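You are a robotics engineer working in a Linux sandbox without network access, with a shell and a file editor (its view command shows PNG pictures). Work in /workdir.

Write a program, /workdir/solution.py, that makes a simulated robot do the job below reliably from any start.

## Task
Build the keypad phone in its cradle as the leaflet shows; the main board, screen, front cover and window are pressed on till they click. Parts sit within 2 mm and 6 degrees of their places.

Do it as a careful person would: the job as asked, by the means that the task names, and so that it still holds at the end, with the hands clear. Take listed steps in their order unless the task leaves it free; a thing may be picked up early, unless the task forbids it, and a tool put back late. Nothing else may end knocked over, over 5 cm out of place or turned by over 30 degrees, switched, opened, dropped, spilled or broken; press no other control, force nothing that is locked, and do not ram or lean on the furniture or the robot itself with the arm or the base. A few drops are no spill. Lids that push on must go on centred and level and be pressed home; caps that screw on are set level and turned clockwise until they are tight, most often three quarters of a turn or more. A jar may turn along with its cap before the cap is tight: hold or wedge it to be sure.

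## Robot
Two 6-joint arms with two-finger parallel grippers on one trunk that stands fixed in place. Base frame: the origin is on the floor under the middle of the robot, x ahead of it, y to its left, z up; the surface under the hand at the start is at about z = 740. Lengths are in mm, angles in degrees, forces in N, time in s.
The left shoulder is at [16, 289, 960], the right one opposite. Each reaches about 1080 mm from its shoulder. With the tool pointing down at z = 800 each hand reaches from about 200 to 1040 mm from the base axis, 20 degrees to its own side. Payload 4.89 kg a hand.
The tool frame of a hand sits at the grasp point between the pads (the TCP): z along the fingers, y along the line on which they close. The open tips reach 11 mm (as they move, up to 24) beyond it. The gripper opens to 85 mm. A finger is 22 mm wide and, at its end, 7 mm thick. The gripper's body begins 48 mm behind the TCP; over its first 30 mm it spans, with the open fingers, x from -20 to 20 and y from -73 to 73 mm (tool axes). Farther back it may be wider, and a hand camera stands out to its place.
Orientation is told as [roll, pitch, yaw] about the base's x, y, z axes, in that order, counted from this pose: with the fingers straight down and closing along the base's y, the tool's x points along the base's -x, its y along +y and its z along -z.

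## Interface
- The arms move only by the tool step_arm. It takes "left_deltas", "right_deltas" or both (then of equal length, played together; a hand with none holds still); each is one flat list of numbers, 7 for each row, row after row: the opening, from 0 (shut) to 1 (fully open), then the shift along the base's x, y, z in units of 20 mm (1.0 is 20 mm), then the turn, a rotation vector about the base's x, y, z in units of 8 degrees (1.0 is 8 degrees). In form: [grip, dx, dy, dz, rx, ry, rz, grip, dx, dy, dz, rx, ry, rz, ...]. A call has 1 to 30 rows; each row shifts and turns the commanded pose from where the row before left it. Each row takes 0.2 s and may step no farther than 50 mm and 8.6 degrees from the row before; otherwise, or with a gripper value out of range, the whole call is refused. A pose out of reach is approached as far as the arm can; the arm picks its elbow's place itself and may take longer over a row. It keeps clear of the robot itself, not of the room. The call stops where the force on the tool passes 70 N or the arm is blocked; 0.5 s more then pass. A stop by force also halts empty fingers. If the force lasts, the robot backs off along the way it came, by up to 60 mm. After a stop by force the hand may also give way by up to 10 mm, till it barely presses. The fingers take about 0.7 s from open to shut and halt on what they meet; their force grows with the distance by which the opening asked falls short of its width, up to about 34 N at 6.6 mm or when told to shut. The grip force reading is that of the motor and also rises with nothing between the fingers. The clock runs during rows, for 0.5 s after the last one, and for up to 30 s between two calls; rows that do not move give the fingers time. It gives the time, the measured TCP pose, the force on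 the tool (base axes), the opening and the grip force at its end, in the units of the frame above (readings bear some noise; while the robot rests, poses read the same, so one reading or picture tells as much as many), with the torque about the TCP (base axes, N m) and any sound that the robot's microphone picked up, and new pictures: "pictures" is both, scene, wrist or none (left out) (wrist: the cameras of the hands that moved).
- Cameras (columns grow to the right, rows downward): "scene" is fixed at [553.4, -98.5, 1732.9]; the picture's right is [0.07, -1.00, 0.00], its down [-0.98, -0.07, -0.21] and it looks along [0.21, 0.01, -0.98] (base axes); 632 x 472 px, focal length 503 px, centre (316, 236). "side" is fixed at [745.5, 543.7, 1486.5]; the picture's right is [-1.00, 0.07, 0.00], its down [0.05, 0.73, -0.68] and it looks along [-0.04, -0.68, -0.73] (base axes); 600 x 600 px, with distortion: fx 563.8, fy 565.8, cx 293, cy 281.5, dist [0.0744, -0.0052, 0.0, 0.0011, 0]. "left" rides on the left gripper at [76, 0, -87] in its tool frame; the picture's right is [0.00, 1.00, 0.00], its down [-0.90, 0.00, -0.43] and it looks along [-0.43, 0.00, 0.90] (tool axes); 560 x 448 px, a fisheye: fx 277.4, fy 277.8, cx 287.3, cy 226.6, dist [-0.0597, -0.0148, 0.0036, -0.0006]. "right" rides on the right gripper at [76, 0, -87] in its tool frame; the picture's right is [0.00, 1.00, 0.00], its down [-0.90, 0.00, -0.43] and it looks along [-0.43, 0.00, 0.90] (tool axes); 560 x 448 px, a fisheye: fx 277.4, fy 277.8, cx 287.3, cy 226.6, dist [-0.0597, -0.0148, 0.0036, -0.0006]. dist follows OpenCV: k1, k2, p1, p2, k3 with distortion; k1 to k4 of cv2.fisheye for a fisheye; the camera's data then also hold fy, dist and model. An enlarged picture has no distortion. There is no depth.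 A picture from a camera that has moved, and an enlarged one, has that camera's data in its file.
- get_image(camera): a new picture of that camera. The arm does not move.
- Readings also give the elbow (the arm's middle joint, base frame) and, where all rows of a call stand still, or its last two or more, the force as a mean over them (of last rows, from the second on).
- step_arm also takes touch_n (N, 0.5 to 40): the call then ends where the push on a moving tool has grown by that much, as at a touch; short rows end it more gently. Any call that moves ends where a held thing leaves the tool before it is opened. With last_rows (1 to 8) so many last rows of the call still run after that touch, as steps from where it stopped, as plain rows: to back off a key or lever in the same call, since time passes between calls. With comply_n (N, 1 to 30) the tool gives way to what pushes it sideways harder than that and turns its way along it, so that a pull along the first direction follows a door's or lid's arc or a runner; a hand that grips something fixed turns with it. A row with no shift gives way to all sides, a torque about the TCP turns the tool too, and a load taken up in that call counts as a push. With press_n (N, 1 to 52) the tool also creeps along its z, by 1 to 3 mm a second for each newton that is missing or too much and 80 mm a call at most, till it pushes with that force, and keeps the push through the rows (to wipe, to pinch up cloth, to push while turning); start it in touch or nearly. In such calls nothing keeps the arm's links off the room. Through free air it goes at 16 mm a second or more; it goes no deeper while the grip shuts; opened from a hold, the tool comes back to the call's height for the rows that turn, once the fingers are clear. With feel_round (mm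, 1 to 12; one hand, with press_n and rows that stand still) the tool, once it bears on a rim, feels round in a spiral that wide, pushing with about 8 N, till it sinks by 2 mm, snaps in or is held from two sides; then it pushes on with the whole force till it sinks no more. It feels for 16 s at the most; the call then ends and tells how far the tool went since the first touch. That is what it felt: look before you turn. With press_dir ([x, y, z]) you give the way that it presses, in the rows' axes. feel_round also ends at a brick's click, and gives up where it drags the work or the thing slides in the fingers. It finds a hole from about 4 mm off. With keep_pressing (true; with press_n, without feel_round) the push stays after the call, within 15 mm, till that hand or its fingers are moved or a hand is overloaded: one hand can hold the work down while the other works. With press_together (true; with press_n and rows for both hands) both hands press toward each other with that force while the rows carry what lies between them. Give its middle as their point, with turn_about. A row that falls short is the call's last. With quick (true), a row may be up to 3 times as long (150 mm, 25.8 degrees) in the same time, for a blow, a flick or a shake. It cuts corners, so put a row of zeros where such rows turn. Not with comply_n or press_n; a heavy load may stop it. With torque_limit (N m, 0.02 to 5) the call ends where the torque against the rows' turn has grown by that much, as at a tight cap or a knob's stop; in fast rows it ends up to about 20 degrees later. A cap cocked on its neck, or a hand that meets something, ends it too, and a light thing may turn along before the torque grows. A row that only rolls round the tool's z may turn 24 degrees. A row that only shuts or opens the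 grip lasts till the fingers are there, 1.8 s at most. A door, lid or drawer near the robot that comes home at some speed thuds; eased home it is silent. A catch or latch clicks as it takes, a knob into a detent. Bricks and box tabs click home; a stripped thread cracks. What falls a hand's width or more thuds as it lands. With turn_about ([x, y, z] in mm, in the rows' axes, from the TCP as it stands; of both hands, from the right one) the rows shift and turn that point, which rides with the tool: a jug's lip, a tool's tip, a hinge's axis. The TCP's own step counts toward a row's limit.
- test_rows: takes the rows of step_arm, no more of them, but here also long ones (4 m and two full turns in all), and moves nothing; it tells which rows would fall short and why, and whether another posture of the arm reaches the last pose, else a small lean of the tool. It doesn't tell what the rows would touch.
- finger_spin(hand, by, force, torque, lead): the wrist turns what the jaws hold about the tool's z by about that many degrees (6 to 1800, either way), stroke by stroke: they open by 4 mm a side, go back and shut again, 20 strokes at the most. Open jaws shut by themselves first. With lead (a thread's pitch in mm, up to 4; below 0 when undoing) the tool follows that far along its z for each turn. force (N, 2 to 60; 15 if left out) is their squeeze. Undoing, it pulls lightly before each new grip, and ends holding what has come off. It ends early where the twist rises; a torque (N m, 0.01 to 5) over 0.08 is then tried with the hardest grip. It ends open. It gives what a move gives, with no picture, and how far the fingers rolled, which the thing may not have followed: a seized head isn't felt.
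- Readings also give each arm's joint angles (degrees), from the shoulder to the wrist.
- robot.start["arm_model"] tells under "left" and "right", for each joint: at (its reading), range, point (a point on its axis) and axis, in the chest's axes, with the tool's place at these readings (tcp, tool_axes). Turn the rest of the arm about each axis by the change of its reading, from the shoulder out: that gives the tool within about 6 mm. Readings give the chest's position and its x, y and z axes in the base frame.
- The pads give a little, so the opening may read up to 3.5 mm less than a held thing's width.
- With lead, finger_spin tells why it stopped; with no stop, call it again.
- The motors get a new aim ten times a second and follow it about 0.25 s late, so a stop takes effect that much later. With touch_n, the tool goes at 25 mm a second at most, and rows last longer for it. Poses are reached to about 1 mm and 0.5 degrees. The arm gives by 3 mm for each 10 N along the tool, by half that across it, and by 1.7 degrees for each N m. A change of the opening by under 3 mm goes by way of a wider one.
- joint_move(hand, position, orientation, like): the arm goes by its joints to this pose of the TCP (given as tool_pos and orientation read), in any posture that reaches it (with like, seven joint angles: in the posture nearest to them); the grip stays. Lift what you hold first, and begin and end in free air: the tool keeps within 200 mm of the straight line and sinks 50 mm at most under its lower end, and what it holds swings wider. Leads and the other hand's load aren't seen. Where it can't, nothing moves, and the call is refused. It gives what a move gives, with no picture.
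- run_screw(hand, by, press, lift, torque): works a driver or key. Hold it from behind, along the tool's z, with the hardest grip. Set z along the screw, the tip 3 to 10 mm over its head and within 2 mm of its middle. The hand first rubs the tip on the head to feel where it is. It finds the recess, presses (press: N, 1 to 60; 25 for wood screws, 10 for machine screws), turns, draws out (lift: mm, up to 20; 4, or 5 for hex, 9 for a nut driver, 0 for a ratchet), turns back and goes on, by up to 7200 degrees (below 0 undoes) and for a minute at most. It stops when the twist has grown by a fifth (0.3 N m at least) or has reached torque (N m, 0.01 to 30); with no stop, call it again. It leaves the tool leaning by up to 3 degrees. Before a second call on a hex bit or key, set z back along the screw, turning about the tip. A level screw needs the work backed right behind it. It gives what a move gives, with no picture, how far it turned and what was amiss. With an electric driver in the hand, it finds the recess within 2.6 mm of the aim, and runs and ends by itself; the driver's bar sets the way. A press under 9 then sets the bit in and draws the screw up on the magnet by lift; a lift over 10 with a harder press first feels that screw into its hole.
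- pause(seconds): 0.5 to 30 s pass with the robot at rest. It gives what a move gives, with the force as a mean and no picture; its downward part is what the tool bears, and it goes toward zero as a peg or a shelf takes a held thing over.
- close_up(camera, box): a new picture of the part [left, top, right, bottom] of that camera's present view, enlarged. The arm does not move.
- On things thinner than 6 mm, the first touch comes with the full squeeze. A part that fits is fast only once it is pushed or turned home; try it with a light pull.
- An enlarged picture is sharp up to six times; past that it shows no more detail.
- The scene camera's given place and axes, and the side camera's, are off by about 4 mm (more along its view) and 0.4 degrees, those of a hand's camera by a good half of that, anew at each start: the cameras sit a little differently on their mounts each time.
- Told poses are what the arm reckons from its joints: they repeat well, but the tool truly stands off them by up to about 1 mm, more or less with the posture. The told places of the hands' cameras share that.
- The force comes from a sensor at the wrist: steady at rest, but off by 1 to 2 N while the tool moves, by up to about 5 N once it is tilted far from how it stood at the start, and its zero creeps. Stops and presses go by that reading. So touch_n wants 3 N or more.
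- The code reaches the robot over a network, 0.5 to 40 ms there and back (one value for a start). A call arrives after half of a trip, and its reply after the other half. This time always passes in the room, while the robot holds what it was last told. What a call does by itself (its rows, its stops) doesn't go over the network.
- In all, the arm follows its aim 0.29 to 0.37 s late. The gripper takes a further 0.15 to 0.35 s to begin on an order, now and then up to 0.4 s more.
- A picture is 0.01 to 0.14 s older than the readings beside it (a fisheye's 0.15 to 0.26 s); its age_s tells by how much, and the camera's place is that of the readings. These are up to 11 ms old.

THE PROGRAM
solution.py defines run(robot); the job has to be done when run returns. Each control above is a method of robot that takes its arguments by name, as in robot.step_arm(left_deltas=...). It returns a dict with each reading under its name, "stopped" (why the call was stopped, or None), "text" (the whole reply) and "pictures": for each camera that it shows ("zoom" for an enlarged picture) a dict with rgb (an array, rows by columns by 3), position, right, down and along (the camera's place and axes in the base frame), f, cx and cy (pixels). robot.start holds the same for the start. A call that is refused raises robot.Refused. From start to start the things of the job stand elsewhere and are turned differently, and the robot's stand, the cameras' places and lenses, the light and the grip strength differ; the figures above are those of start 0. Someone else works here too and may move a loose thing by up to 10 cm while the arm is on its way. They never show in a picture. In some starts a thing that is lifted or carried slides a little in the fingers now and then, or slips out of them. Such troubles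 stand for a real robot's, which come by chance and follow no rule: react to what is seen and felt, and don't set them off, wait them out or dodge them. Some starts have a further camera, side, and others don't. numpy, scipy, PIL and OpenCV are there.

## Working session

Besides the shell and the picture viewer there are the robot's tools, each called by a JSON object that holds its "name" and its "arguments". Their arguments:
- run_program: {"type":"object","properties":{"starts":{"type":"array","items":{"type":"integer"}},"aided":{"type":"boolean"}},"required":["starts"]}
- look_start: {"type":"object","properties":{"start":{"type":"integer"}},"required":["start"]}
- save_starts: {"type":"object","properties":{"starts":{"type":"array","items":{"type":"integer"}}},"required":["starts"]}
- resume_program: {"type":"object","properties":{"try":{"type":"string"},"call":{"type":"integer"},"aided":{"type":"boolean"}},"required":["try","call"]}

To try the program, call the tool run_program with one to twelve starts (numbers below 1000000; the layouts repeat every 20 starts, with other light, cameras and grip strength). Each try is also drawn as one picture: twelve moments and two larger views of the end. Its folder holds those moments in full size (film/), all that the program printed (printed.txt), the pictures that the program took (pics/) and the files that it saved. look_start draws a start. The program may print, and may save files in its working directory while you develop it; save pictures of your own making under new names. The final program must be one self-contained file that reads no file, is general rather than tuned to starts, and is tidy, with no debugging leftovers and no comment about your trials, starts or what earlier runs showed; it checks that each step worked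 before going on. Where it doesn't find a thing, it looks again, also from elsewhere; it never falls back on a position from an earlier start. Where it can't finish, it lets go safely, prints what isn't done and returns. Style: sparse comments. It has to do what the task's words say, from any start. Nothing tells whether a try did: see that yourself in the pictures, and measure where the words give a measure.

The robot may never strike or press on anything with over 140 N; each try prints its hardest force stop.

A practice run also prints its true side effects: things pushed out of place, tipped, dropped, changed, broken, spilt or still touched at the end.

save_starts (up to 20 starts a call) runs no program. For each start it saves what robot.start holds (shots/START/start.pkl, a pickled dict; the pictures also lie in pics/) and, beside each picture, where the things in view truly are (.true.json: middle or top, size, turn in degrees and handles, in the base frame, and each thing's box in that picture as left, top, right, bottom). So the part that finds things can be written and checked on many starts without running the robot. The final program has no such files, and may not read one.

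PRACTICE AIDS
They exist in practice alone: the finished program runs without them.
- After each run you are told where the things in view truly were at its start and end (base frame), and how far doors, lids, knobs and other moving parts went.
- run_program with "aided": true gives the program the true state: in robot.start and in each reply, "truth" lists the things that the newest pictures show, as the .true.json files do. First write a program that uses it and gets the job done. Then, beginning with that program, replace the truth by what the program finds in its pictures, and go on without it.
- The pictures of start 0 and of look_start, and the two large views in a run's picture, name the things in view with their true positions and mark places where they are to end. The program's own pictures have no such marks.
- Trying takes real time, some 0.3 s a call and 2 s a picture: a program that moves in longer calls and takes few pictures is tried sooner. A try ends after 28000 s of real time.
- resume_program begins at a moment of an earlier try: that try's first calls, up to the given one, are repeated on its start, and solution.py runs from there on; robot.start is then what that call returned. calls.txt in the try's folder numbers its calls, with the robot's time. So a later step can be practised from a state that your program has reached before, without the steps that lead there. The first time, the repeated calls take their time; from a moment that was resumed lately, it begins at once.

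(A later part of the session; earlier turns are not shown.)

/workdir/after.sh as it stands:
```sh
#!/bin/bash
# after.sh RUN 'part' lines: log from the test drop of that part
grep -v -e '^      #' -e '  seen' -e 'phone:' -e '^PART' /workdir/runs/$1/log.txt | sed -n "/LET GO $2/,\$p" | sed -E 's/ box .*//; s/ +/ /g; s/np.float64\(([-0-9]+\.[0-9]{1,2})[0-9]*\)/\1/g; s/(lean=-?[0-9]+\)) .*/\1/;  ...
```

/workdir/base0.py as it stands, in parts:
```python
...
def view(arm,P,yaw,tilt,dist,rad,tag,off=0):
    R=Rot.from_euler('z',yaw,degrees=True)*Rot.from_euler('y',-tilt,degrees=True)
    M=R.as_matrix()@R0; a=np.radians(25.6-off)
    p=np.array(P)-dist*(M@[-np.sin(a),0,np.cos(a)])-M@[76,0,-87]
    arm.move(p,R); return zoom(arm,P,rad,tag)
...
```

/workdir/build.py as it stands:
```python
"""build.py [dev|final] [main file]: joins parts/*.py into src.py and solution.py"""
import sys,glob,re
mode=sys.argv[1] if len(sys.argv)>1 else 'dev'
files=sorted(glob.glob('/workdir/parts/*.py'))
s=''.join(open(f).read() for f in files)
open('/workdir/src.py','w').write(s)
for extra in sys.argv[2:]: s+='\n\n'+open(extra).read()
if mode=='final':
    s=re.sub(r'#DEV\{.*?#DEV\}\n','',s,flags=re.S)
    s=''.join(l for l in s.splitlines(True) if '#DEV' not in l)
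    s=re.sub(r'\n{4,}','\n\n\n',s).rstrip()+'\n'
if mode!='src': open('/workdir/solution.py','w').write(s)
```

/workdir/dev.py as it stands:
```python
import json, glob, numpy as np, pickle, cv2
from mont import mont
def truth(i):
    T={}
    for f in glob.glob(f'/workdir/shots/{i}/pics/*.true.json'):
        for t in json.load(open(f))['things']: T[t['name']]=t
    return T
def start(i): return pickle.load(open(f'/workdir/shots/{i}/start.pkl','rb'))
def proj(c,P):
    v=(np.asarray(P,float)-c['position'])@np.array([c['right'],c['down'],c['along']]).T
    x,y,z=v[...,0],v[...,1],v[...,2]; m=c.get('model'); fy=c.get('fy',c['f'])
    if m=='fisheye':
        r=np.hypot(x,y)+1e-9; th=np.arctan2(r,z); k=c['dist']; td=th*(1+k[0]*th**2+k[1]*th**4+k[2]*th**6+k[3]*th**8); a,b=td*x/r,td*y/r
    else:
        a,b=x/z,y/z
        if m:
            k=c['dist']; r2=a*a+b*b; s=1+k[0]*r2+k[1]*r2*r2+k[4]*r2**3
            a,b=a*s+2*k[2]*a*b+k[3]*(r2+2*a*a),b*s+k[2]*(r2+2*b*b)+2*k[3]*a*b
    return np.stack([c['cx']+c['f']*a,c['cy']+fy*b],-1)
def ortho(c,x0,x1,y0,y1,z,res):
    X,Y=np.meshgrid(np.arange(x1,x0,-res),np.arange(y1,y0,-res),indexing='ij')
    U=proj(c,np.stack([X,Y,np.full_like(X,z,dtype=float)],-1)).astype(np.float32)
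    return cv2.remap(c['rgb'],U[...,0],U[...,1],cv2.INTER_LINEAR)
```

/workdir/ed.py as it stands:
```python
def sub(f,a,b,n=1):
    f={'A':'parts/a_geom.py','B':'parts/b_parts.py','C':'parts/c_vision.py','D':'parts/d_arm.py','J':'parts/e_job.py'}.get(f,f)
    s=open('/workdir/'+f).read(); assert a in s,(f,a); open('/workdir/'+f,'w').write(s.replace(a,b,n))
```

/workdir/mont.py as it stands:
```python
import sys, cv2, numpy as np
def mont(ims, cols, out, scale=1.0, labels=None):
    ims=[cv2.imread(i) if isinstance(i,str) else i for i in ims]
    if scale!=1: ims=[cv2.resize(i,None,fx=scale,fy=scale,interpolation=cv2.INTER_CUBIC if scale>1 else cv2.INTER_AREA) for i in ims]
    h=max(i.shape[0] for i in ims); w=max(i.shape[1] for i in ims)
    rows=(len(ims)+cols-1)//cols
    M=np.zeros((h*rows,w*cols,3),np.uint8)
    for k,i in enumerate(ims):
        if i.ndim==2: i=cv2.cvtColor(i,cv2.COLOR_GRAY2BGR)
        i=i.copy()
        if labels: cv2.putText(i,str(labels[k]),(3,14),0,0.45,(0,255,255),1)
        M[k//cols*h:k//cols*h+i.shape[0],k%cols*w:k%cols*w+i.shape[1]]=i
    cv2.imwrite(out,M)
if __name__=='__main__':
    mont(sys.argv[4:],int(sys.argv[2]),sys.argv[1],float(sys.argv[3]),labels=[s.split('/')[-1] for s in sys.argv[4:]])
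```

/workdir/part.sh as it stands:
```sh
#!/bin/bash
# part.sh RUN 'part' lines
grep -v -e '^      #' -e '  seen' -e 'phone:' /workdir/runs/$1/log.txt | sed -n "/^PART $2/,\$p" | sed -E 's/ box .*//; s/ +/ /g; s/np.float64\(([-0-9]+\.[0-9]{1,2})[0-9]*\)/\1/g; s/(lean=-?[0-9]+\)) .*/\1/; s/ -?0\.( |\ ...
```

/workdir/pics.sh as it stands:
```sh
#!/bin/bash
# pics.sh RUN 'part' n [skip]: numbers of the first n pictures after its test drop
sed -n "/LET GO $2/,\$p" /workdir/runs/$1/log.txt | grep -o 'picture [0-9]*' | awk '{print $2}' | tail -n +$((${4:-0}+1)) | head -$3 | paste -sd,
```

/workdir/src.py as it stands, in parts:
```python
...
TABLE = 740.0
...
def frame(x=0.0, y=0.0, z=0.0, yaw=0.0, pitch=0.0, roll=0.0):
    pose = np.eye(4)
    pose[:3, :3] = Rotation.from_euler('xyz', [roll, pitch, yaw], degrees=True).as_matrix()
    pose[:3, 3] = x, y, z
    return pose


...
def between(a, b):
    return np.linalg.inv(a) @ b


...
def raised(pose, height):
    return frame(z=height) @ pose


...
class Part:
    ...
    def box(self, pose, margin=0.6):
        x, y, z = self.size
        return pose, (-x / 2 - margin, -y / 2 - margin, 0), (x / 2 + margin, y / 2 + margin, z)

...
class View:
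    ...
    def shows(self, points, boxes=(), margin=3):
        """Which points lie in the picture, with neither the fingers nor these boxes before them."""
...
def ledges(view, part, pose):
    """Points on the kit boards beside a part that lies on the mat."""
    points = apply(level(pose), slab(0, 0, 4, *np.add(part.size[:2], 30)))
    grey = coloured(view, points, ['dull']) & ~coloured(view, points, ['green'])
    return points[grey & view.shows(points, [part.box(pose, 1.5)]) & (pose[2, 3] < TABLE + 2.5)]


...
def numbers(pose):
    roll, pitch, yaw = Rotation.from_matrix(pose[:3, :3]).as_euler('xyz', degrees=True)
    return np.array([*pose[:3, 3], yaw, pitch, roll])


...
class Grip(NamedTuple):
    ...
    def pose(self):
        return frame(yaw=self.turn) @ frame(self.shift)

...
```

View /workdir/v/a.png

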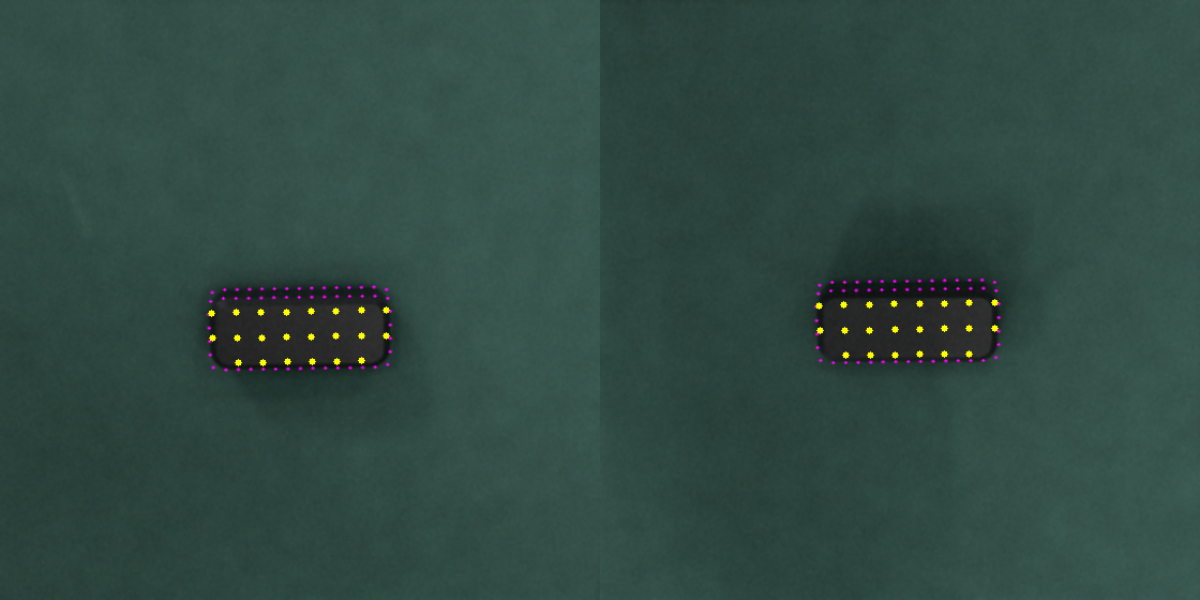

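```bash
cd /workdir && python3 - <<'E'
from ed import sub
sub('C',"""    return points[grey & view.shows(points, [part.box(pose, 1.5)]) & (pose[2, 3] < TABLE + 2.5)]""",
"""    beside = view.shows(points, [part.box(raised(pose, height), 1.5) for height in (0, 3)])
    return points[grey & beside & (pose[2, 3] < TABLE + 2.5)]""")
E
python3 build.py src && python3 t1.py 2>&1 | cut -c1-150 && python3 build.py dev x_drop.py
```

```text
039_start41 24 back shell 0.79 [698.39 -79.06 750.76 -65.97  -6.56  12.98]  2.4 s
  crowding 1292 94 [-45.   0.   0.]
039_start2 24 back shell 0.78 [593.63 -46.83 749.83 -76.61  -3.97  15.8 ]  2.8 s
  crowding 1287 697 [-31.82  31.82   0.  ]
039_start2 24 back shell 0.78 [593.63 -46.83 749.83 -76.61  -3.97  15.8 ]  3.1 s
  crowding 1287 697 [-31.82  31.82   0.  ]
042_start12 134 main board 0.8 [736.59 103.42 746.69 -92.58  -0.65  17.8 ]  1.5 s
  crowding 964 0 [-43.47  11.65   0.  ]
039_start41 85 torch lamp 0.88 [ 737.69 -126.81  757.12  -89.98   -3.48  -12.95]  0.5 s
039_start2 122 camera 0.86 [653.13 -75.52 754.15  -7.68   0.    -0.  ] (11, 11, 5) 6.5 s
040_start7 3 loudspeaker 0.77 [689.32  25.5  741.44  -1.     0.     0.  ] (18.1, 18.1, 4.7) 0.3 s
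  crowding 64 0 [-10.   -17.32   0.  ]
042_start5 148 earpiece 0.83 [649.69  91.3  741.07  25.28   0.     0.  ] (5.67, 14.1, 2.75) 0.9 s
  crowding 0 0 [20.  0.  0.]
042_start5 151 earpiece 0.65 [ 540.23 -139.86  741.09   81.8     0.     -0.  ] (5.67, 14.1, 2.75) 0.8 s
  crowding 0 0 [20.  0.  0.]
042_start10 82 torch lamp 0.73 [695.03  76.54 757.51   6.96  -0.     0.  ] (4.7, 13, 6.1) 9.6 s
042_start10 136 microphone 0.97 [684.85 190.23 740.57  89.85  -0.    -0.  ]  0.3 s
  crowding 146 0 [ 0. 20.  0.]
042_start10 170 earpiece 0.93 [692.89 238.07 740.6   44.35   0.    -0.  ]  0.4 s
  crowding 66 0 [ 10.   -17.32   0.  ]
042_start2 88 torch lamp 0.71 [637.05 -50.08 757.91  86.68  32.83   0.  ] (4.7, 13, 6.1) 10.4 s
042_start10 208 number keypad 0.91 [682.4    2.92 746.07 -93.62  -0.    -0.  ]  0.2 s
0.7281426320130493 [ 685.49 -103.18  760.51  -93.5    26.31   -0.12] 2.2711398601531982
0.6125644192995384 [ 686.79 -104.92  757.02   86.77  -26.15   -0.76] 1.6448254585266113
```

{"name": "run_program", "arguments": {"starts": [5,10,12,14,2], "aided": true}}

```text
start 5: the program ran to its end; ended at 2708 s after 1408 calls; force stops 0; side effects: bank leaflet was pushed out of place; picture: runs/043_start5/film.png
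truly, at the start (base frame, mm): back shell middle [528.0, -116.0, 745.0], turned -150.0 degrees; slim battery middle [732.0, 214.0, 754.0], turned -81.0 degrees; round loudspeaker middle [667.0, 243.0, 754.0], turned -81.0 degrees; vibration motor middle [673.0, 205.0, 754.0], turned -81.0 degrees; square camera middle [679.0, 166.0, 754.0], turned -81.0 degrees; torch lamp middle [618.0, 235.0, 754.0], turned -81.0 degrees; earpiece middle [624.0, 198.0, 753.0], turned -81.0 degrees; microphone middle [629.0, 158.0, 753.0], turned -81.0 degrees; number keypad middle [681.0, -250.0, 754.0], turned -91.0 degrees; call keypad middle [754.0, -330.0, 754.0], turned -91.0 degrees; main board middle [561.0, 189.0, 752.0], turned -81.0 degrees; small screen middle [756.0, -260.0, 753.0], turned -91.0 degrees; front cover middle [598.0, -284.0, 749.0], turned -91.0 degrees; screen window middle [679.0, -318.0, 752.0], turned -91.0 degrees; small parts board middle [645.0, 201.0, 745.0], turned -81.0 degrees; fascia parts board middle [670.0, -286.0, 745.0], turned -91.0 degrees
truly, at the end (base frame, mm): back shell middle [690.0, -40.0, 757.0], turned -90.0 degrees; slim battery middle [690.0, -17.0, 756.0], turned -90.0 degrees; round loudspeaker middle [681.0, 43.0, 749.0], turned -59.0 degrees; vibration motor middle [704.0, -58.0, 756.0], turned -91.0 degrees; square camera middle [690.0, -78.0, 756.0], turned -90.0 degrees; torch lamp middle [686.0, -59.0, 756.0], turned 5.0 degrees; earpiece middle [691.0, -91.0, 762.0], turned -90.0 degrees; microphone middle [686.0, 13.0, 762.0], turned -90.0 degrees; number keypad middle [691.0, -8.0, 764.0], turned -90.0 degrees; call keypad middle [696.0, -137.0, 743.0], turned 71.0 degrees; main board middle [690.0, -40.0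, 761.0], turned -90.0 degrees; small screen middle [690.0, -64.0, 762.0], turned -90.0 degrees; front cover middle [690.0, -40.0, 762.0], turned -90.0 degrees; screen window middle [690.0, -65.0, 767.0], turned -90.0 degrees; button cap middle [588.0, 415.0, 756.0], turned -90.0 degrees; power bank lid middle [570.0, 640.0, 747.0], turned -90.0 degrees
Trouble: test drop.
Trouble: test drop.
Trouble: test drop.
Trouble: test drop.
Trouble: the loudspeaker was not where it had been.
Trouble: the loudspeaker is not between the fingers.
Trouble: the loudspeaker was not where it had been.
Trouble: the loudspeaker is not between the fingers.
Trouble: the loudspeaker was not where it had been.
Trouble: the loudspeaker is not between the fingers.
Trouble: the loudspeaker was not where it had been.
Trouble: the loudspeaker was not where it had been.
Trouble: the loudspeaker was not where it had been.
FAILED loudspeaker
Trouble: test drop.
Trouble: the fingers missed the torch lamp.
Trouble: the fingers missed the torch lamp.
Trouble: the fingers missed the torch lamp.
Trouble: the fingers missed the torch lamp.
Trouble: the fingers missed the torch lamp.
Trouble: the fingers missed the torch lamp.
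Trouble: the fingers missed the torch lamp.
Trouble: the fingers missed the torch lamp.
Trouble: the fingers missed the torch lamp.
FAILED torch lamp
Trouble: test drop.
Trouble: test drop.
Trouble: test drop.
Trouble: test drop.
Trouble: test drop.
Trouble: test drop.
Trouble: the call keypad was not where it had been.
Trouble: the left arm fell short.
Trouble: the left arm fell short.
Trouble: the left arm fell short.
Trouble: the left arm fell short.
Trouble: the left arm fell short.
Trouble: the left arm fell short.
Trouble: the left arm fell short.
Trouble: the left arm fell short.
FAILED call keypad
Trouble: test drop.
Trouble: test drop.
Trouble: test drop.
The phone is built.

start 10: the program ran to its end; ended at 2220 s after 1112 calls; force stops 0; side effects: none; picture: runs/043_start10/film.png
truly, at the start (base frame, mm): back shell middle [561.0, 116.0, 745.0], turned -43.0 degrees; slim battery middle [789.0, 326.0, 754.0], turned -85.0 degrees; round loudspeaker middle [726.0, 359.0, 754.0], turned -85.0 degrees; vibration motor middle [729.0, 321.0, 754.0], turned -85.0 degrees; square camera middle [732.0, 281.0, 754.0], turned -85.0 degrees; torch lamp middle [676.0, 355.0, 754.0], turned -85.0 degrees; earpiece middle [679.0, 317.0, 753.0], turned -85.0 degrees; microphone middle [682.0, 277.0, 753.0], turned -85.0 degrees; number keypad middle [689.0, -31.0, 754.0], turned -95.0 degrees; call keypad middle [758.0, -115.0, 754.0], turned -95.0 degrees; main board middle [616.0, 312.0, 752.0], turned -85.0 degrees; small screen middle [763.0, -45.0, 753.0], turned -95.0 degrees; front cover middle [575.0, -60.0, 749.0], turned 77.0 degrees; screen window middle [684.0, -99.0, 752.0], turned -95.0 degrees; fascia parts board middle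 [676.0, -66.0, 745.0], turned -95.0 degrees; small parts board middle [701.0, 319.0, 745.0], turned -85.0 degrees
truly, at the end (base frame, mm): back shell middle [691.0, 110.0, 757.0], turned -90.0 degrees; slim battery middle [690.0, 132.0, 756.0], turned -90.0 degrees; round loudspeaker middle [682.0, 91.0, 756.0], turned -75.0 degrees; vibration motor middle [703.0, 91.0, 756.0], turned -90.0 degrees; square camera middle [690.0, 72.0, 756.0], turned -90.0 degrees; torch lamp middle [690.0, 59.0, 756.0], turned 90.0 degrees; earpiece middle [691.0, 58.0, 762.0], turned 90.0 degrees; microphone middle [687.0, 162.0, 762.0], turned -93.0 degrees; number keypad middle [691.0, 142.0, 764.0], turned -90.0 degrees; call keypad middle [691.0, 118.0, 764.0], turned -90.0 degrees; main board middle [691.0, 110.0, 761.0], turned -90.0 degrees; small screen middle [691.0, 86.0, 762.0], turned -90.0 degrees; front cover middle [691.0, 110.0, 762.0], turned -90.0 degrees; screen window middle [691.0, 85.0, 767.0], turned -89.0 degrees; button cap middle [588.0, 565.0, 756.0], turned -90.0 degrees; charge display middle [655.0, 535.0, 754.0], turned -90.0 degrees
Trouble: test drop.
Trouble: test drop.
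Trouble: test drop.
Trouble: the vibration motor was not where it had been.
Trouble: the vibration motor was not where it had been.
Trouble: the vibration motor was not where it had been.
Trouble: the vibration motor was not where it had been.
Trouble: test drop.
Trouble: test drop.
Trouble: the torch lamp was not where it had been.
Trouble: the torch lamp was not where it had been.
Trouble: test drop.
Trouble: the camera was not where it had been.
Trouble: the camera was not where it had been.
Trouble: test drop.
Trouble: the fingers missed the main board.
Trouble: test drop.
Trouble: test drop.
Trouble: test drop.
Trouble: test drop.
Trouble: test drop.
Trouble: test drop.
Trouble: test drop.
The phone is built.

start 12: the program ran to its end; ended at 1332 s after 641 calls; force stops 0; side effects: none; picture: runs/043_start12/film.png
truly, at the start (base frame, mm): back shell middle [885.0, 53.0, 745.0], turned -135.0 degrees; slim battery middle [780.0, 253.0, 754.0], turned -88.0 degrees; round loudspeaker middle [718.0, 288.0, 754.0], turned -88.0 degrees; vibration motor middle [720.0, 250.0, 754.0], turned -88.0 degrees; square camera middle [722.0, 210.0, 754.0], turned -88.0 degrees; torch lamp middle [668.0, 286.0, 754.0], turned -88.0 degrees; earpiece middle [670.0, 248.0, 753.0], turned -88.0 degrees; microphone middle [672.0, 208.0, 753.0], turned -88.0 degrees; number keypad middle [839.0, -106.0, 754.0], turned -83.0 degrees; call keypad middle [922.0, -175.0, 754.0], turned -83.0 degrees; main board middle [607.0, 245.0, 752.0], turned -88.0 degrees; small screen middle [914.0, -105.0, 753.0], turned -83.0 degrees; front cover middle [761.0, -151.0, 749.0], turned -83.0 degrees; screen window middle [847.0, -173.0, 752.0], turned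 -83.0 degrees; small parts board middle [692.0, 249.0, 745.0], turned -88.0 degrees; button cap middle [688.0, 515.0, 756.0], turned -90.0 degrees
truly, at the end (base frame, mm): back shell middle [790.0, 60.0, 757.0], turned -90.0 degrees; slim battery middle [790.0, 81.0, 756.0], turned -90.0 degrees; round loudspeaker middle [783.0, 40.0, 756.0], turned -82.0 degrees; vibration motor middle [804.0, 41.0, 756.0], turned -90.0 degrees; square camera middle [790.0, 21.0, 756.0], turned -90.0 degrees; torch lamp middle [790.0, 9.0, 756.0], turned -90.0 degrees; earpiece middle [670.0, 248.0, 753.0], turned -88.0 degrees; microphone middle [672.0, 208.0, 753.0], turned -88.0 degrees; number keypad middle [839.0, -106.0, 754.0], turned -83.0 degrees; call keypad middle [922.0, -175.0, 754.0], turned -83.0 degrees; main board middle [738.0, 105.0, 749.0], turned -90.0 degrees; small screen middle [914.0, -105.0, 753.0], turned -83.0 degrees; front cover middle [761.0, -151.0, 749.0], turned -83.0 degrees; screen window middle [847.0, -173.0, 752.0], turned -83.0 degrees; button cap middle [688.0, 515.0, 756.0], turned -90.0 degrees; charge display middle [755.0, 485.0, 754.0], turned -90.0 degrees
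Trouble: test drop.
Trouble: test drop.
Trouble: test drop.
Trouble: test drop.
Trouble: the loudspeaker was not where it had been.
Trouble: the loudspeaker was not where it had been.
Trouble: the loudspeaker was not where it had been.
Trouble: the loudspeaker was not where it had been.
Trouble: test drop.
Trouble: test drop.
Trouble: the fingers met something by the camera.
Trouble: the fingers met something by the camera.
Trouble: test drop.
Trouble: the fingers met something by the main board.
Trouble: the main board was not where it had been.
Trouble: the fingers met something by the main board.
Trouble: the main board was not where it had been.
Trouble: the fingers met something by the main board.
Trouble: the main board was not where it had been.
Trouble: the fingers met something by the main board.
Trouble: the main board was not where it had been.
Trouble: the fingers met something by the main board.
Stopped: it gave up.
Not built in: main board, screen, microphone, earpiece, call keypad, number keypad, front cover, window.

start 14: the program ran to its end; ended at 982 s after 464 calls; force stops 0; side effects: none; picture: runs/043_start14/film.png
truly, at the start (base frame, mm): back shell middle [620.0, 37.0, 745.0], turned 90.0 degrees; slim battery middle [783.0, 351.0, 754.0], turned -60.0 degrees; round loudspeaker middle [712.0, 355.0, 754.0], turned -60.0 degrees; vibration motor middle [731.0, 322.0, 754.0], turned -60.0 degrees; square camera middle [751.0, 287.0, 754.0], turned -60.0 degrees; torch lamp middle [669.0, 330.0, 754.0], turned -60.0 degrees; earpiece middle [688.0, 297.0, 753.0], turned -60.0 degrees; microphone middle [707.0, 262.0, 753.0], turned -60.0 degrees; number keypad middle [751.0, -126.0, 754.0], turned -96.0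 degrees; call keypad middle [817.0, -212.0, 754.0], turned -96.0 degrees; main board middle [633.0, 266.0, 752.0], turned -60.0 degrees; small screen middle [825.0, -142.0, 753.0], turned -96.0 degrees; front cover middle [662.0, -172.0, 749.0], turned 60.0 degrees; screen window middle [744.0, -194.0, 752.0], turned -96.0 degrees; fascia parts board middle [737.0, -161.0, 745.0], turned -96.0 degrees; small parts board middle [707.0, 308.0, 745.0], turned -60.0 degrees
truly, at the end (base frame, mm): back shell middle [741.0, 59.0, 757.0], turned -90.0 degrees; slim battery middle [741.0, 82.0, 756.0], turned -90.0 degrees; round loudspeaker middle [733.0, 40.0, 756.0], turned -59.0 degrees; vibration motor middle [754.0, 40.0, 756.0], turned 90.0 degrees; square camera middle [741.0, 21.0, 756.0], turned -90.0 degrees; torch lamp middle [741.0, 9.0, 756.0], turned -91.0 degrees; earpiece middle [688.0, 297.0, 753.0], turned -60.0 degrees; microphone middle [707.0, 262.0, 753.0], turned -60.0 degrees; number keypad middle [751.0, -126.0, 754.0], turned -96.0 degrees; call keypad middle [817.0, -212.0, 754.0], turned -96.0 degrees; main board middle [688.0, 113.0, 749.0], turned -90.0 degrees; small screen middle [825.0, -142.0, 753.0], turned -96.0 degrees; front cover middle [662.0, -172.0, 749.0], turned 60.0 degrees; screen window middle [744.0, -194.0, 752.0], turned -96.0 degrees; button cap middle [638.0, 515.0, 756.0], turned -90.0 degrees; charge display middle [705.0, 485.0, 754.0], turned -90.0 degrees
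Trouble: test drop.
Trouble: test drop.
Trouble: test drop.
Trouble: test drop.
Trouble: test drop.
Trouble: test drop.
Trouble: test drop.
Trouble: the fingers met something by the main board.
Trouble: the main board was not where it had been.
Trouble: the fingers met something by the main board.
Trouble: the main board was not where it had been.
Trouble: the fingers met something by the main board.
Trouble: the main board was not where it had been.
Trouble: the fingers met something by the main board.
Trouble: the main board was not where it had been.
Trouble: the fingers missed the main board.
Stopped: it gave up.
Not built in: main board, screen, microphone, earpiece, call keypad, number keypad, front cover, window.

start 2: the program ran to its end; ended at 3335 s after 1539 calls; force stops 0; side effects: none; picture: runs/043_start2/film.png
truly, at the start (base frame, mm): back shell middle [542.0, -49.0, 745.0], turned -49.0 degrees; slim battery middle [677.0, 163.0, 754.0], turned -109.0 degrees; round loudspeaker middle [633.0, 219.0, 754.0], turned -109.0 degrees; vibration motor middle [621.0, 183.0, 754.0], turned -109.0 degrees; square camera middle [607.0, 145.0, 754.0], turned -109.0 degrees; torch lamp middle [586.0, 235.0, 754.0], turned -109.0 degrees; earpiece middle [573.0, 200.0, 753.0], turned -109.0 degrees; microphone middle [560.0, 162.0, 753.0], turned -109.0 degrees; number keypad middle [617.0, -205.0, 754.0], turned -88.0 degrees; call keypad middle [694.0, -281.0, 754.0], turned -88.0 degrees; main board middle [514.0, 220.0, 752.0], turned -109.0 degrees; small screen middle [692.0, -211.0, 753.0], turned -88.0 degrees; front cover middle [506.0, -259.0, 749.0], turned -150.0 degrees; screen window middle [618.0, -273.0, 752.0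], turned -88.0 degrees; torch plate middle [680.0, 373.0, 753.0], turned -90.0 degrees; charge display middle [605.0, 385.0, 754.0], turned -90.0 degrees
truly, at the end (base frame, mm): back shell middle [640.0, -40.0, 757.0], turned -90.0 degrees; slim battery middle [640.0, -18.0, 756.0], turned -90.0 degrees; round loudspeaker middle [632.0, -59.0, 756.0], turned -106.0 degrees; vibration motor middle [625.0, -82.0, 756.0], turned -96.0 degrees; square camera middle [640.0, -79.0, 756.0], turned -90.0 degrees; torch lamp middle [640.0, -91.0, 756.0], turned -91.0 degrees; earpiece middle [576.0, 208.0, 747.0], turned -99.0 degrees; microphone middle [636.0, 12.0, 762.0], turned 90.0 degrees; number keypad middle [640.0, -8.0, 764.0], turned -90.0 degrees; call keypad middle [640.0, -33.0, 764.0], turned -90.0 degrees; main board middle [640.0, -40.0, 761.0], turned -90.0 degrees; small screen middle [640.0, -64.0, 762.0], turned -90.0 degrees; front cover middle [640.0, -40.0, 762.0], turned -90.0 degrees; screen window middle [640.0, -66.0, 767.0], turned -90.0 degrees; button cap middle [538.0, 415.0, 756.0], turned -90.0 degrees; charging board middle [605.0, 447.0, 758.0], turned -90.0 degrees
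Trouble: test drop.
Trouble: the fingers missed the back shell.
Trouble: test drop.
Trouble: the fingers missed the vibration motor.
Trouble: the fingers missed the vibration motor.
Trouble: test drop.
Trouble: the fingers missed the vibration motor.
Trouble: the fingers missed the vibration motor.
Trouble: the fingers missed the vibration motor.
Trouble: the fingers missed the vibration motor.
Trouble: the fingers missed the vibration motor.
Trouble: the fingers missed the vibration motor.
Trouble: the fingers missed the vibration motor.
FAILED vibration motor
Trouble: test drop.
Trouble: the loudspeaker was not where it had been.
Trouble: the loudspeaker was not where it had been.
Trouble: the loudspeaker was not where it had been.
Trouble: test drop.
Trouble: the fingers met something by the camera.
Trouble: the fingers met something by the camera.
Trouble: test drop.
Trouble: test drop.
Trouble: test drop.
Trouble: test drop.
Trouble: the earpiece was not where it had been.
Trouble: the earpiece was not where it had been.
Trouble: the earpiece was not where it had been.
Trouble: the earpiece was not where it had been.
Trouble: the fingers missed the earpiece.
Trouble: the earpiece was not where it had been.
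Trouble: the earpiece was not where it had been.
Trouble: the earpiece is not between the fingers.
Trouble: the earpiece was not where it had been.
Trouble: the earpiece was not where it had been.
FAILED earpiece
Trouble: test drop.
Trouble: test drop.
Trouble: the number keypad is not between the fingers.
Trouble: the number keypad was not where it had been.
Trouble: the number keypad is not in its seat.
Trouble: the number keypad was not where it had been.
Trouble: test drop.
Trouble: test drop.
The phone is built.
```

```bash
cd /workdir; ./after.sh 043_start14 'main board' 30; ./pics.sh 043_start14 'main board' 8
```

```text
 LET GO main board 55 mm before the seat of 232
TROUBLE test drop <95>
 changes [([739.9 , 60.2, 760.0])]
 seek main board 0.7 [688.1 113.7 747.8 -90.2 -1.0 18.9] 2 <96>
 locate main board 0.7 [688.6 113.8 746.6 -89.7 -0.0 18.9] 
 felt 0.4 pose [688.6 113.6 747.0 -89.7 -0.0 18.9] 0.87
 grip Grip(turn=0, shift=0, width=45, tips=0.2, lean=32)
TROUBLE the fingers met something by the main board <97>
 locate main board 0.7 [688.4 113.9 747.2 -90. 0.7 19.8 ] 
 crowding 1086 0 [-45. 0 0.] <98>
 locate main board 0.1 [644.5 110.7 740.0 -90.1 0 0. ]  <99>
 changes [([739.9 , 60.2, 760.0])]
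 seek main board 0.7 [688.7 113.9 746.0 -89.5 0.6 19.1] 2
TROUBLE the main board was not where it had been <100>
 locate main board 0.7 [688.1 113.7 746.4 -90.0 0.3 18.8] 
 felt 0.0 pose [688.1 113.7 746.4 -90.0 0.3 18.8] 0.87
 grip Grip(turn=0, shift=0, width=45, tips=0.6, lean=32)
TROUBLE the fingers met something by the main board <101>
 locate main board 0.7 [688.5 113.8 746.7 -89.7 -0.0 18.9] 
 crowding 1113 0 [-45. 0 0.] <102>
 locate main board 0.1 [644.3 111.5 741.6 -90.2 0 0. ]  <103>
 changes [([739.9 , 60.2, 760.0])]
 seek main board 0.7 [688.4 113.9 746.7 -89.6 0.6 18.8] 2
TROUBLE the main board was not where it had been <104>
 locate main board 0.7 [688.0 113.9 747.0 -89.9 0.8 19.5] 
 felt 0.2 pose [687.9 113.9 747.3 -90.0 0.8 19.5] 0.92
 grip Grip(turn=0, shift=0, width=45, tips=-0.5, lean=32)
TROUBLE the fingers met something by the main board <105>
 locate main board 0.7 [688.3 114.0 746.6 -89.7 -0.1 18.7] 
 crowding 1098 0 [-45. 0 0.] <106>
95,96,97,98,99,100,101,102
```

```bash
cd /workdir && ./after.sh 043_start2 'vibration' 22; sed -n '/^PART vibr/,/LET GO vibr/p' runs/043_start2/log.txt | grep -v '\[picture' | grep -B6 'TROUBLE' | cut -c1-200 | head -20
```

```text
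 LET GO vibration motor 27 mm before the seat of 122
TROUBLE test drop <68>
 changes [([628.3, -82. , 754.1])]
 seek vibration motor 0.8 [ 626.9 -82.4 754.7 -105.9 0 0. ] 2 <69>
 locate vibration motor 0.8 [627.5 -83.1 754.1 75.2 1.1 -19.9] (14, 7, 4.76)
 felt 2.5 pose [ 627.7 -82.6 756.6 -104.5 -1.2 19.9] 0.87 <70>
 grip Grip(turn=0, shift=0, width=7, tips=4.5, lean=32) <71>
 open fingers 0.4 [-14.0 0.4 -27.7 179.8 -31.9 0.0] 
TROUBLE the fingers missed the vibration motor <72>
 locate vibration motor 0.8 [628.4 -83.1 754.1 76.1 0.8 -19.7] (14, 7, 4.76)
 felt 2.4 pose [ 628.5 -82.6 756.5 -103.6 -0.9 19.7] 0.91 <73>
 grip Grip(turn=0, shift=0, width=7, tips=4.9, lean=32) <74>
 open fingers 0.6 [ -14.3 0.7 -28.1 -179.7 -32.2 -0.3] 
TROUBLE the fingers missed the vibration motor <75>
 locate vibration motor 0.8 [628.4 -82.9 754.1 76.5 1.2 -19.3] (14, 7, 4.76)
 felt 2.4 pose [ 628.5 -82.4 756.5 -103.3 -1.3 19.3] 0.89 <76>
 grip Grip(turn=0, shift=0, width=7, tips=4.8, lean=32) <77>
 open fingers 0.5 [-14.4 -0.0 -28.1 179.8 -32.0 -0.1] 
TROUBLE the fingers missed the vibration motor <78>
 locate vibration motor 0.8 [628.0 -82.6 754.1 78.4 1.1 -18.4] (14, 7, 4.76)
 felt 2.1 pose [ 628.1 -82.1 756.2 -101.5 -1.1 18.4] 0.94 <79>
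 grip Grip(turn=0, shift=7.5, width=7, tips=5.1, lean=0) <80>
  grip Grip(turn=0, shift=0, width=4.76, tips=3.6, lean=0) [0.   0.7  0.85 0.85 0.7  0.85 0.85 1.34 1.34]
      #192 l t=408.1 n=14 at [626.3 184.  781.5  78.4   0.    0.2] err [-0.2 -0.2 -0.4 -0.   0.   0.2] F [ 0.2 -0.6  1.2] o=13.8 w=14.3 g=0.2   
      #193 l t=409.9 n=7 at [626.8 184.  774.2  78.4   0.    0.2] err [ 0.3 -0.2  3.2 -0.   0.   0.2] F [ 0.7 -0.2  1.5] o=13.8 w=14.3 g=0.1 {'touch_n': 3.0} stopped in row 7 (left hand): the force on
  open fingers 0.88 [ -0.18  -0.15 -30.98 179.57   0.     0.2 ] grounded
      #195 l t=411.8 n=3 at [626.8 184.  774.3  78.4   0.    0.2] err [ 0.3 -0.2  0.1 -0.   0.   0.2] F [-0.5 -0.5  1.2] o=0.2 w=0.0 g=15.8   
      #196 l t=413.4 n=3 at [626.8 184.  774.3  78.4   0.    0.2] err [ 0.3 -0.2  0.1 -0.   0.   0.2] F [-0.3 -0.1  1.2] o=13.8 w=13.9 g=0.1   
TROUBLE the fingers missed the vibration motor
--
  grip Grip(turn=0, shift=0, width=7, tips=1.3599999999999999, lean=0) [0.   0.7  0.85 0.85 0.7  0.85 0.85 1.34 1.34]
      #215 l t=468.1 n=15 at [633.4 183.8 779.8  82.6   0.3  -0.1] err [-0.2  0.  -0.2 -0.1  0.3 -0.1] F [-0.5  0.1  0.8] o=16.0 w=16.7 g=0.1   
      #216 l t=469.7 n=6 at [633.5 183.8 774.5  82.6   0.2  -0.1] err [-0.1  0.   3.2 -0.1  0.1 -0.1] F [-0.5 -0.5  1. ] o=16.0 w=16.7 g=0.4 {'touch_n': 3.0} stopped in row 5 (left hand): the force on
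  open fingers 0.51 [   0.35    0.47  -28.84 -179.82    0.2    -0.1 ] grounded
      #218 l t=471.4 n=3 at [633.5 183.8 774.5  82.6   0.2  -0.1] err [-0.1  0.   0.  -0.1  0.1 -0.1] F [ 0.2 -0.9  0.7] o=2.0 w=1.2 g=0.0   
      #219 l t=473.1 n=3 at [633.5 183.8 774.5  82.6   0.2  -0.1] err [-0.1  0.   0.  -0.1  0.1 -0.1] F [ 0.  -0.6  1.1] o=16.0 w=16.4 g=0.0   
TROUBLE the fingers missed the vibration motor
--
  grip Grip(turn=0, shift=0, width=7, tips=np.float64(4.598673827071036), lean=32) [ 9.54 10.24 12.26  8.53 11.71 12.26 11.86  5.1   9.55]
      #285 r t=643.9 n=21 at [616.7 -82.6 794.1  87.5 -28.5 -22.9] err [-0.1  0.2 -0.5  0.1  0.1 -0. ] F [0.1 1.4 1.4] o=16.0 w=16.4 g=0.0   
      #286 r t=645.8 n=6 at [616.9 -82.7 785.9  87.5 -28.5 -22.9] err [ 0.1  0.   0.   0.1  0.1 -0. ] F [0.1 1.4 1.4] o=16.0 w=16.4 g=0.0 {'touch_n': 3.0}  
  open fingers 0.49 [-14.02   0.42 -27.75 179.82 -31.91   0.02] 
```

```bash
cd /workdir && ./part.sh 043_start2 'vibration' 30; grep '  kit' runs/043_start2/log.txt
```

```text
PART vibration motor <48> <49>
 locate vibration motor 0.77 [619.24 181.09 740.72 70.44 0 0. ] moved [ 2.81 0.44 -10.64 179.57] 
 crowding 143 26 [19.32 5.18 0 ] <50>
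 locate vibration motor 0.83 [627.97 185.7 751.66 78.54 0 -0. ] moved [ 4.07 -9.78 10.94 -171.9 ] (14, 4.76, 7)
 crowding 0 0 [-19.32 5.18 0 ]
 felt -8.44 pose [ 626.56 184.25 743.22 -101.59 0 -0. ] 0.87 <51>
 grip Grip(turn=0, shift=0, width=4.76, tips=3.6, lean=0) <52>
 open fingers 0.88 [ -0.18 -0.15 -30.98 179.57 0 0.2 ] grounded
TROUBLE the fingers missed the vibration motor
PART vibration motor <53> <54>
 locate vibration motor 0.71 [626.88 183.48 740.63 78.53 0 -0. ] moved [ 0.69 0.47 -2.58 -179.88] (14, 4.76, 7)
 crowding 137 38 [20. 0 0.] <55>
 locate vibration motor 0.8 [634.67 185.67 751.61 82.36 0 -0. ] moved [ 0.29 -12.41 10.98 -176.17] (14, 7, 4.76)
 crowding 0 0 [20. 0 0.]
 felt -5.96 pose [633.61 183.73 745.66 -97.25 0 0. ] 0.88 <56>
 grip Grip(turn=0, shift=0, width=7, tips=1.3599999999999999, lean=0) <57>
 open fingers 0.51 [ 0.35 0.47 -28.84 -179.82 0.2 -0.1 ] grounded
TROUBLE the fingers missed the vibration motor
PART vibration motor <58> <59>
 locate vibration motor 0.9 [632.88 182.81 740.7 83.07 0 0. ] moved [ 1. -0.61 -4.96 -179.68] (14, 7, 4.76)
 crowding 161 58 [20. 0 0.] <60>
 locate vibration motor 0.8 [642.12 184.94 751.67 86.23 0 0. ] moved [ -0.81 -10.93 10.97 -176.85] (14, 4.76, 7)
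 crowding 0 0 [20. 0 0.]
 felt -8.45 pose [640.91 182.39 743.22 -93.5 0 -0. ] 0.9 <61>
 grip Grip(turn=0, shift=0, width=4.76, tips=3.6, lean=0) <62>
 open fingers 0.95 [ 0.17 0.37 -27.68 179.42 0.2 -0.1 ]  <63>
 locate vibration motor 0.83 [539.87 -99.62 740.63 -14.51 0 0. ] moved [ 0.22 -0.33 0.63 -179.51] (14, 4.76, 7)
 crowding 0 0 [20. 0 0.]
 felt -1.42 pose [540.15 -99.61 739.22 165.47 0 -0. ] 0.78 <64>
 open fingers 0.88 [ 10.69 0.3 -24.33 89.73 -0.33 -57.9 ] grounded <65>
  kit vibration motor 0.95 [619.74 183.89 751.36  70.88]
  kit loudspeaker 0.94 [632.49 219.68 751.17  -0.5 ]
  kit torch lamp 0.93 [585.23 236.1  751.22  71.55]
  kit camera 0.87 [606.58 146.25 751.35 -19.51]
  kit microphone 0.96 [559.49 162.61 751.36  71.36]
  kit earpiece 0.94 [572.72 200.3  751.43  70.65]
```

```bash
cd /workdir && cat show.py; python3 show.py 043_start2 49 50 53 55
```

```text
"""show.py run i j k ...: montage of kept pictures"""
from off import *
import glob
S=shots(glob.glob(f'runs/{sys.argv[1]}*')[0][5:]); I=[int(a) for a in sys.argv[2:]]
mont([S[i]['rgb'][:,:,::-1] for i in I],min(3,len(I)) if len(I)<7 else 4,'v/a.png',.9 if len(I)<7 else .7,[f"{i} {S[i]['tag']}" for i in I])
```

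View /workdir/v/a.png

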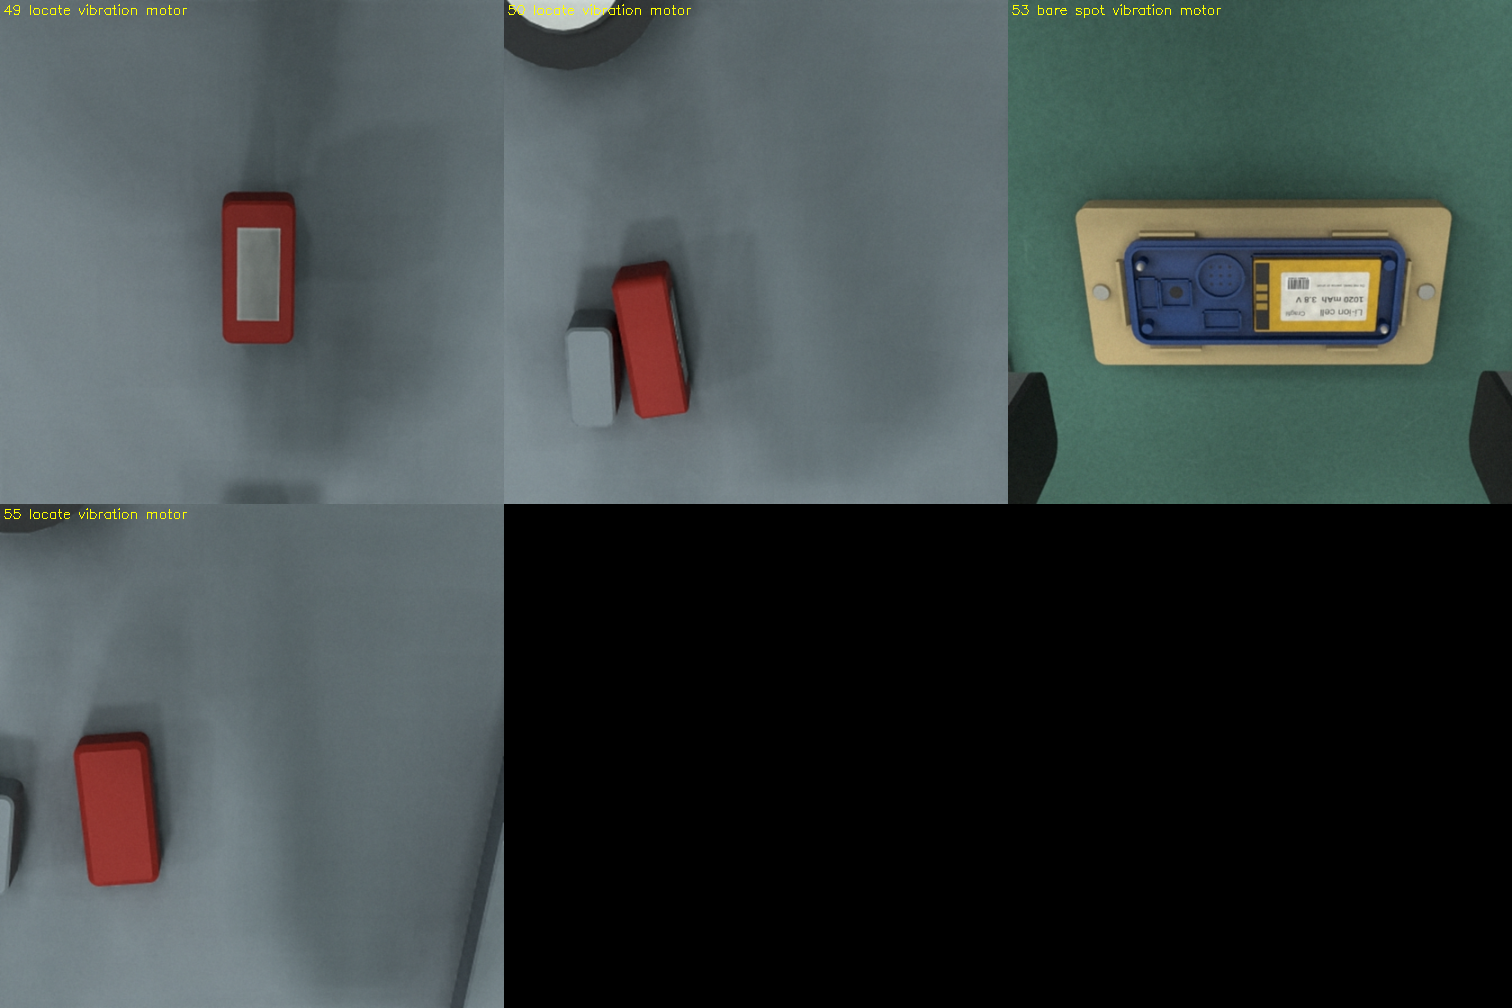

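```bash
cd /workdir && cat > t3.py <<'E'
from off import *
import dev
rows={}
for i in range(20):
    T=dev.truth(i)
    for b,names in (('small parts board',['slim battery','main board','vibration motor','round loudspeaker','torch lamp','microphone']),('fascia parts board',['small screen','call keypad','number keypad','screen window','front cover'])):
        if b not in T: print(i,'no',b); continue
        B=frame(*T[b]['centre'][:2],0,T[b]['yaw'])
        rows.setdefault(b,[]).append(T[b]['size'])
        for n in names:
            if n in T: rows.setdefault(n,[]).append(numbers(between(B,frame(*T[n]['centre'][:2],0,T[n]['yaw'])))[[0,1,3]])
for k,v in rows.items():
    v=np.array(v); print(k,len(v),np.median(v,0),v.min(0),v.max(0))
print(dev.truth(0)['small parts board']); print(list(dev.truth(0)))
E
python3 t3.py
```

```text
0 no fascia parts board
1 no small parts board
2 no small parts board
2 no fascia parts board
3 no small parts board
4 no fascia parts board
9 no fascia parts board
12 no fascia parts board
13 no fascia parts board
16 no fascia parts board
17 no fascia parts board
18 no fascia parts board
19 no fascia parts board
small parts board 17 [140. 250.  11.] [140. 250.  11.] [140. 250.  11.]
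slim battery 17 [ 0.2  88.02  0.  ] [-1.07 87.1  -0.  ] [ 1.26 88.56  0.  ]
main board 17 [  0.06 -85.09   0.  ] [ -1.29 -85.84  -0.  ] [  1.16 -84.59   0.  ]
vibration motor 17 [-0.04 28.07  0.  ] [-0.98 27.29 -0.  ] [ 1.01 28.79  0.  ]
round loudspeaker 17 [-37.99  28.1    0.  ] [-38.52  27.35  -0.  ] [-37.4   28.89   0.  ]
torch lamp 17 [-37.93 -22.03   0.  ] [-38.65 -22.69  -0.  ] [-37.24 -21.09   0.  ]
microphone 14 [ 40.08 -22.09   0.  ] [ 39.54 -23.    -0.  ] [ 40.63 -21.3    0.  ]
fascia parts board 10 [150. 250.  11.] [150. 250.  11.] [150. 250.  11.]
small screen 10 [-28.04  85.04   0.  ] [-28.72  84.61  -0.  ] [-26.51  85.9    0.  ]
call keypad 10 [42.13 85.45  0.  ] [41.26 84.05 -0.  ] [42.84 85.96  0.  ]
number keypad 10 [-36.22  10.23   0.  ] [-36.53   9.44  -0.  ] [-35.    10.74   0.  ]
screen window 10 [32.09 10.3   0.  ] [31.59  8.85 -0.  ] [32.68 10.85  0.  ]
front cover 10 [  1.46 -73.12  40.5 ] [  -1.07 -103.12  -40.  ] [ 18.78 -71.47 172.  ]
{'name': 'small parts board', 'centre': [729.0, 143.0, 745.0], 'size': [140.0, 250.0, 11.0], 'yaw': -114.0, 'tilt': 0, 'foot_top_z': [740.0, 751.0], 'box': [240, 189, 376, 328]}
['back shell', 'slim battery', 'round loudspeaker', 'vibration motor', 'square camera', 'torch lamp', 'earpiece', 'microphone', 'number keypad', 'call keypad', 'main board', 'small screen', 'front cover', 'screen window', 'small parts board', 'button cap']
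```

View /workdir/start0/pics/000_scene.png

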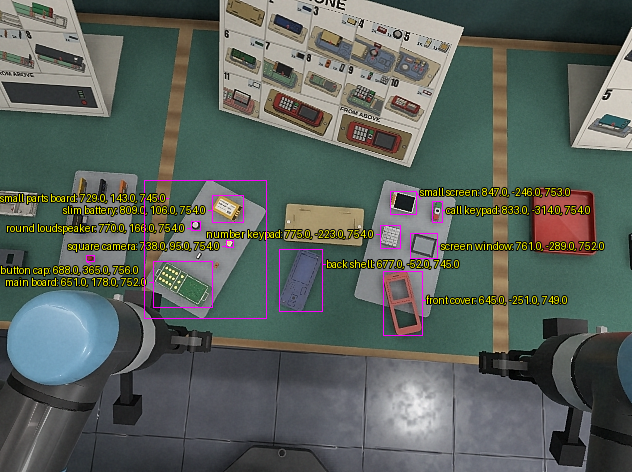

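```bash
cd /workdir && sed -n '/LET GO main board/,$p' runs/043_start14/log.txt | grep -m1 -A7 crowding | cut -c1-210; python3 show.py 043_start14 96 98 99
```

```text
  crowding 1086 0 [-45.   0.   0.]
      #383 l t=760.5 n=15 at [687.9  95.7 790.5   0.1  -0.1   0.1] err [-0.1 -0.2  0.5  0.1 -0.1  0.1] F [-0.5  1.3 -0.1] o=0.0 w=0.0 g=31.5   
      #384 l t=764.8 n=30 at [687.6  95.6 775.6   0.1  -0.1   0.1] err [-0.4 -0.3 13.5  0.1 -0.1  0.1] F [-0.1  0.8  0.5] o=0.0 w=0.0 g=29.1 {'touch_n': 3.0} stopped in row 19 (left hand): the force on the tool
      #385 l t=769.6 n=21 at [643.9  95.6 763.5   0.1  -0.3   0.1] err [  0.9  -0.3 -12.1   0.1  -0.3   0.1] F [1.9 1.3 2.7] o=0.0 w=0.0 g=31.0 {'press_n': 3}  
      #386 l t=771.2 n=5 at [643.1  95.6 770.3   0.1  -0.1   0.1] err [  0.1  -0.3 -14.1   0.1  -0.1   0.1] F [-1.   1.1 -1.1] o=0.0 w=0.0 g=31.4   
      #387 l t=775.0 n=16 at [643.7  73.6 806.  -90.1   0.1  -0.3] err [ 0.3 -0.3  0.  -0.1  0.1 -0.3] F [-0.6  0.7 -0.9] o=60.0 w=60.7 g=0.0   
    [picture 98 locate main board box [217, 41, 357, 277] f 535.6]
  locate main board 0.1 [644.5  110.78 740.07 -90.19   0.     0.  ] moved [ 3.17  1.05 -7.16 -0.19] 
```

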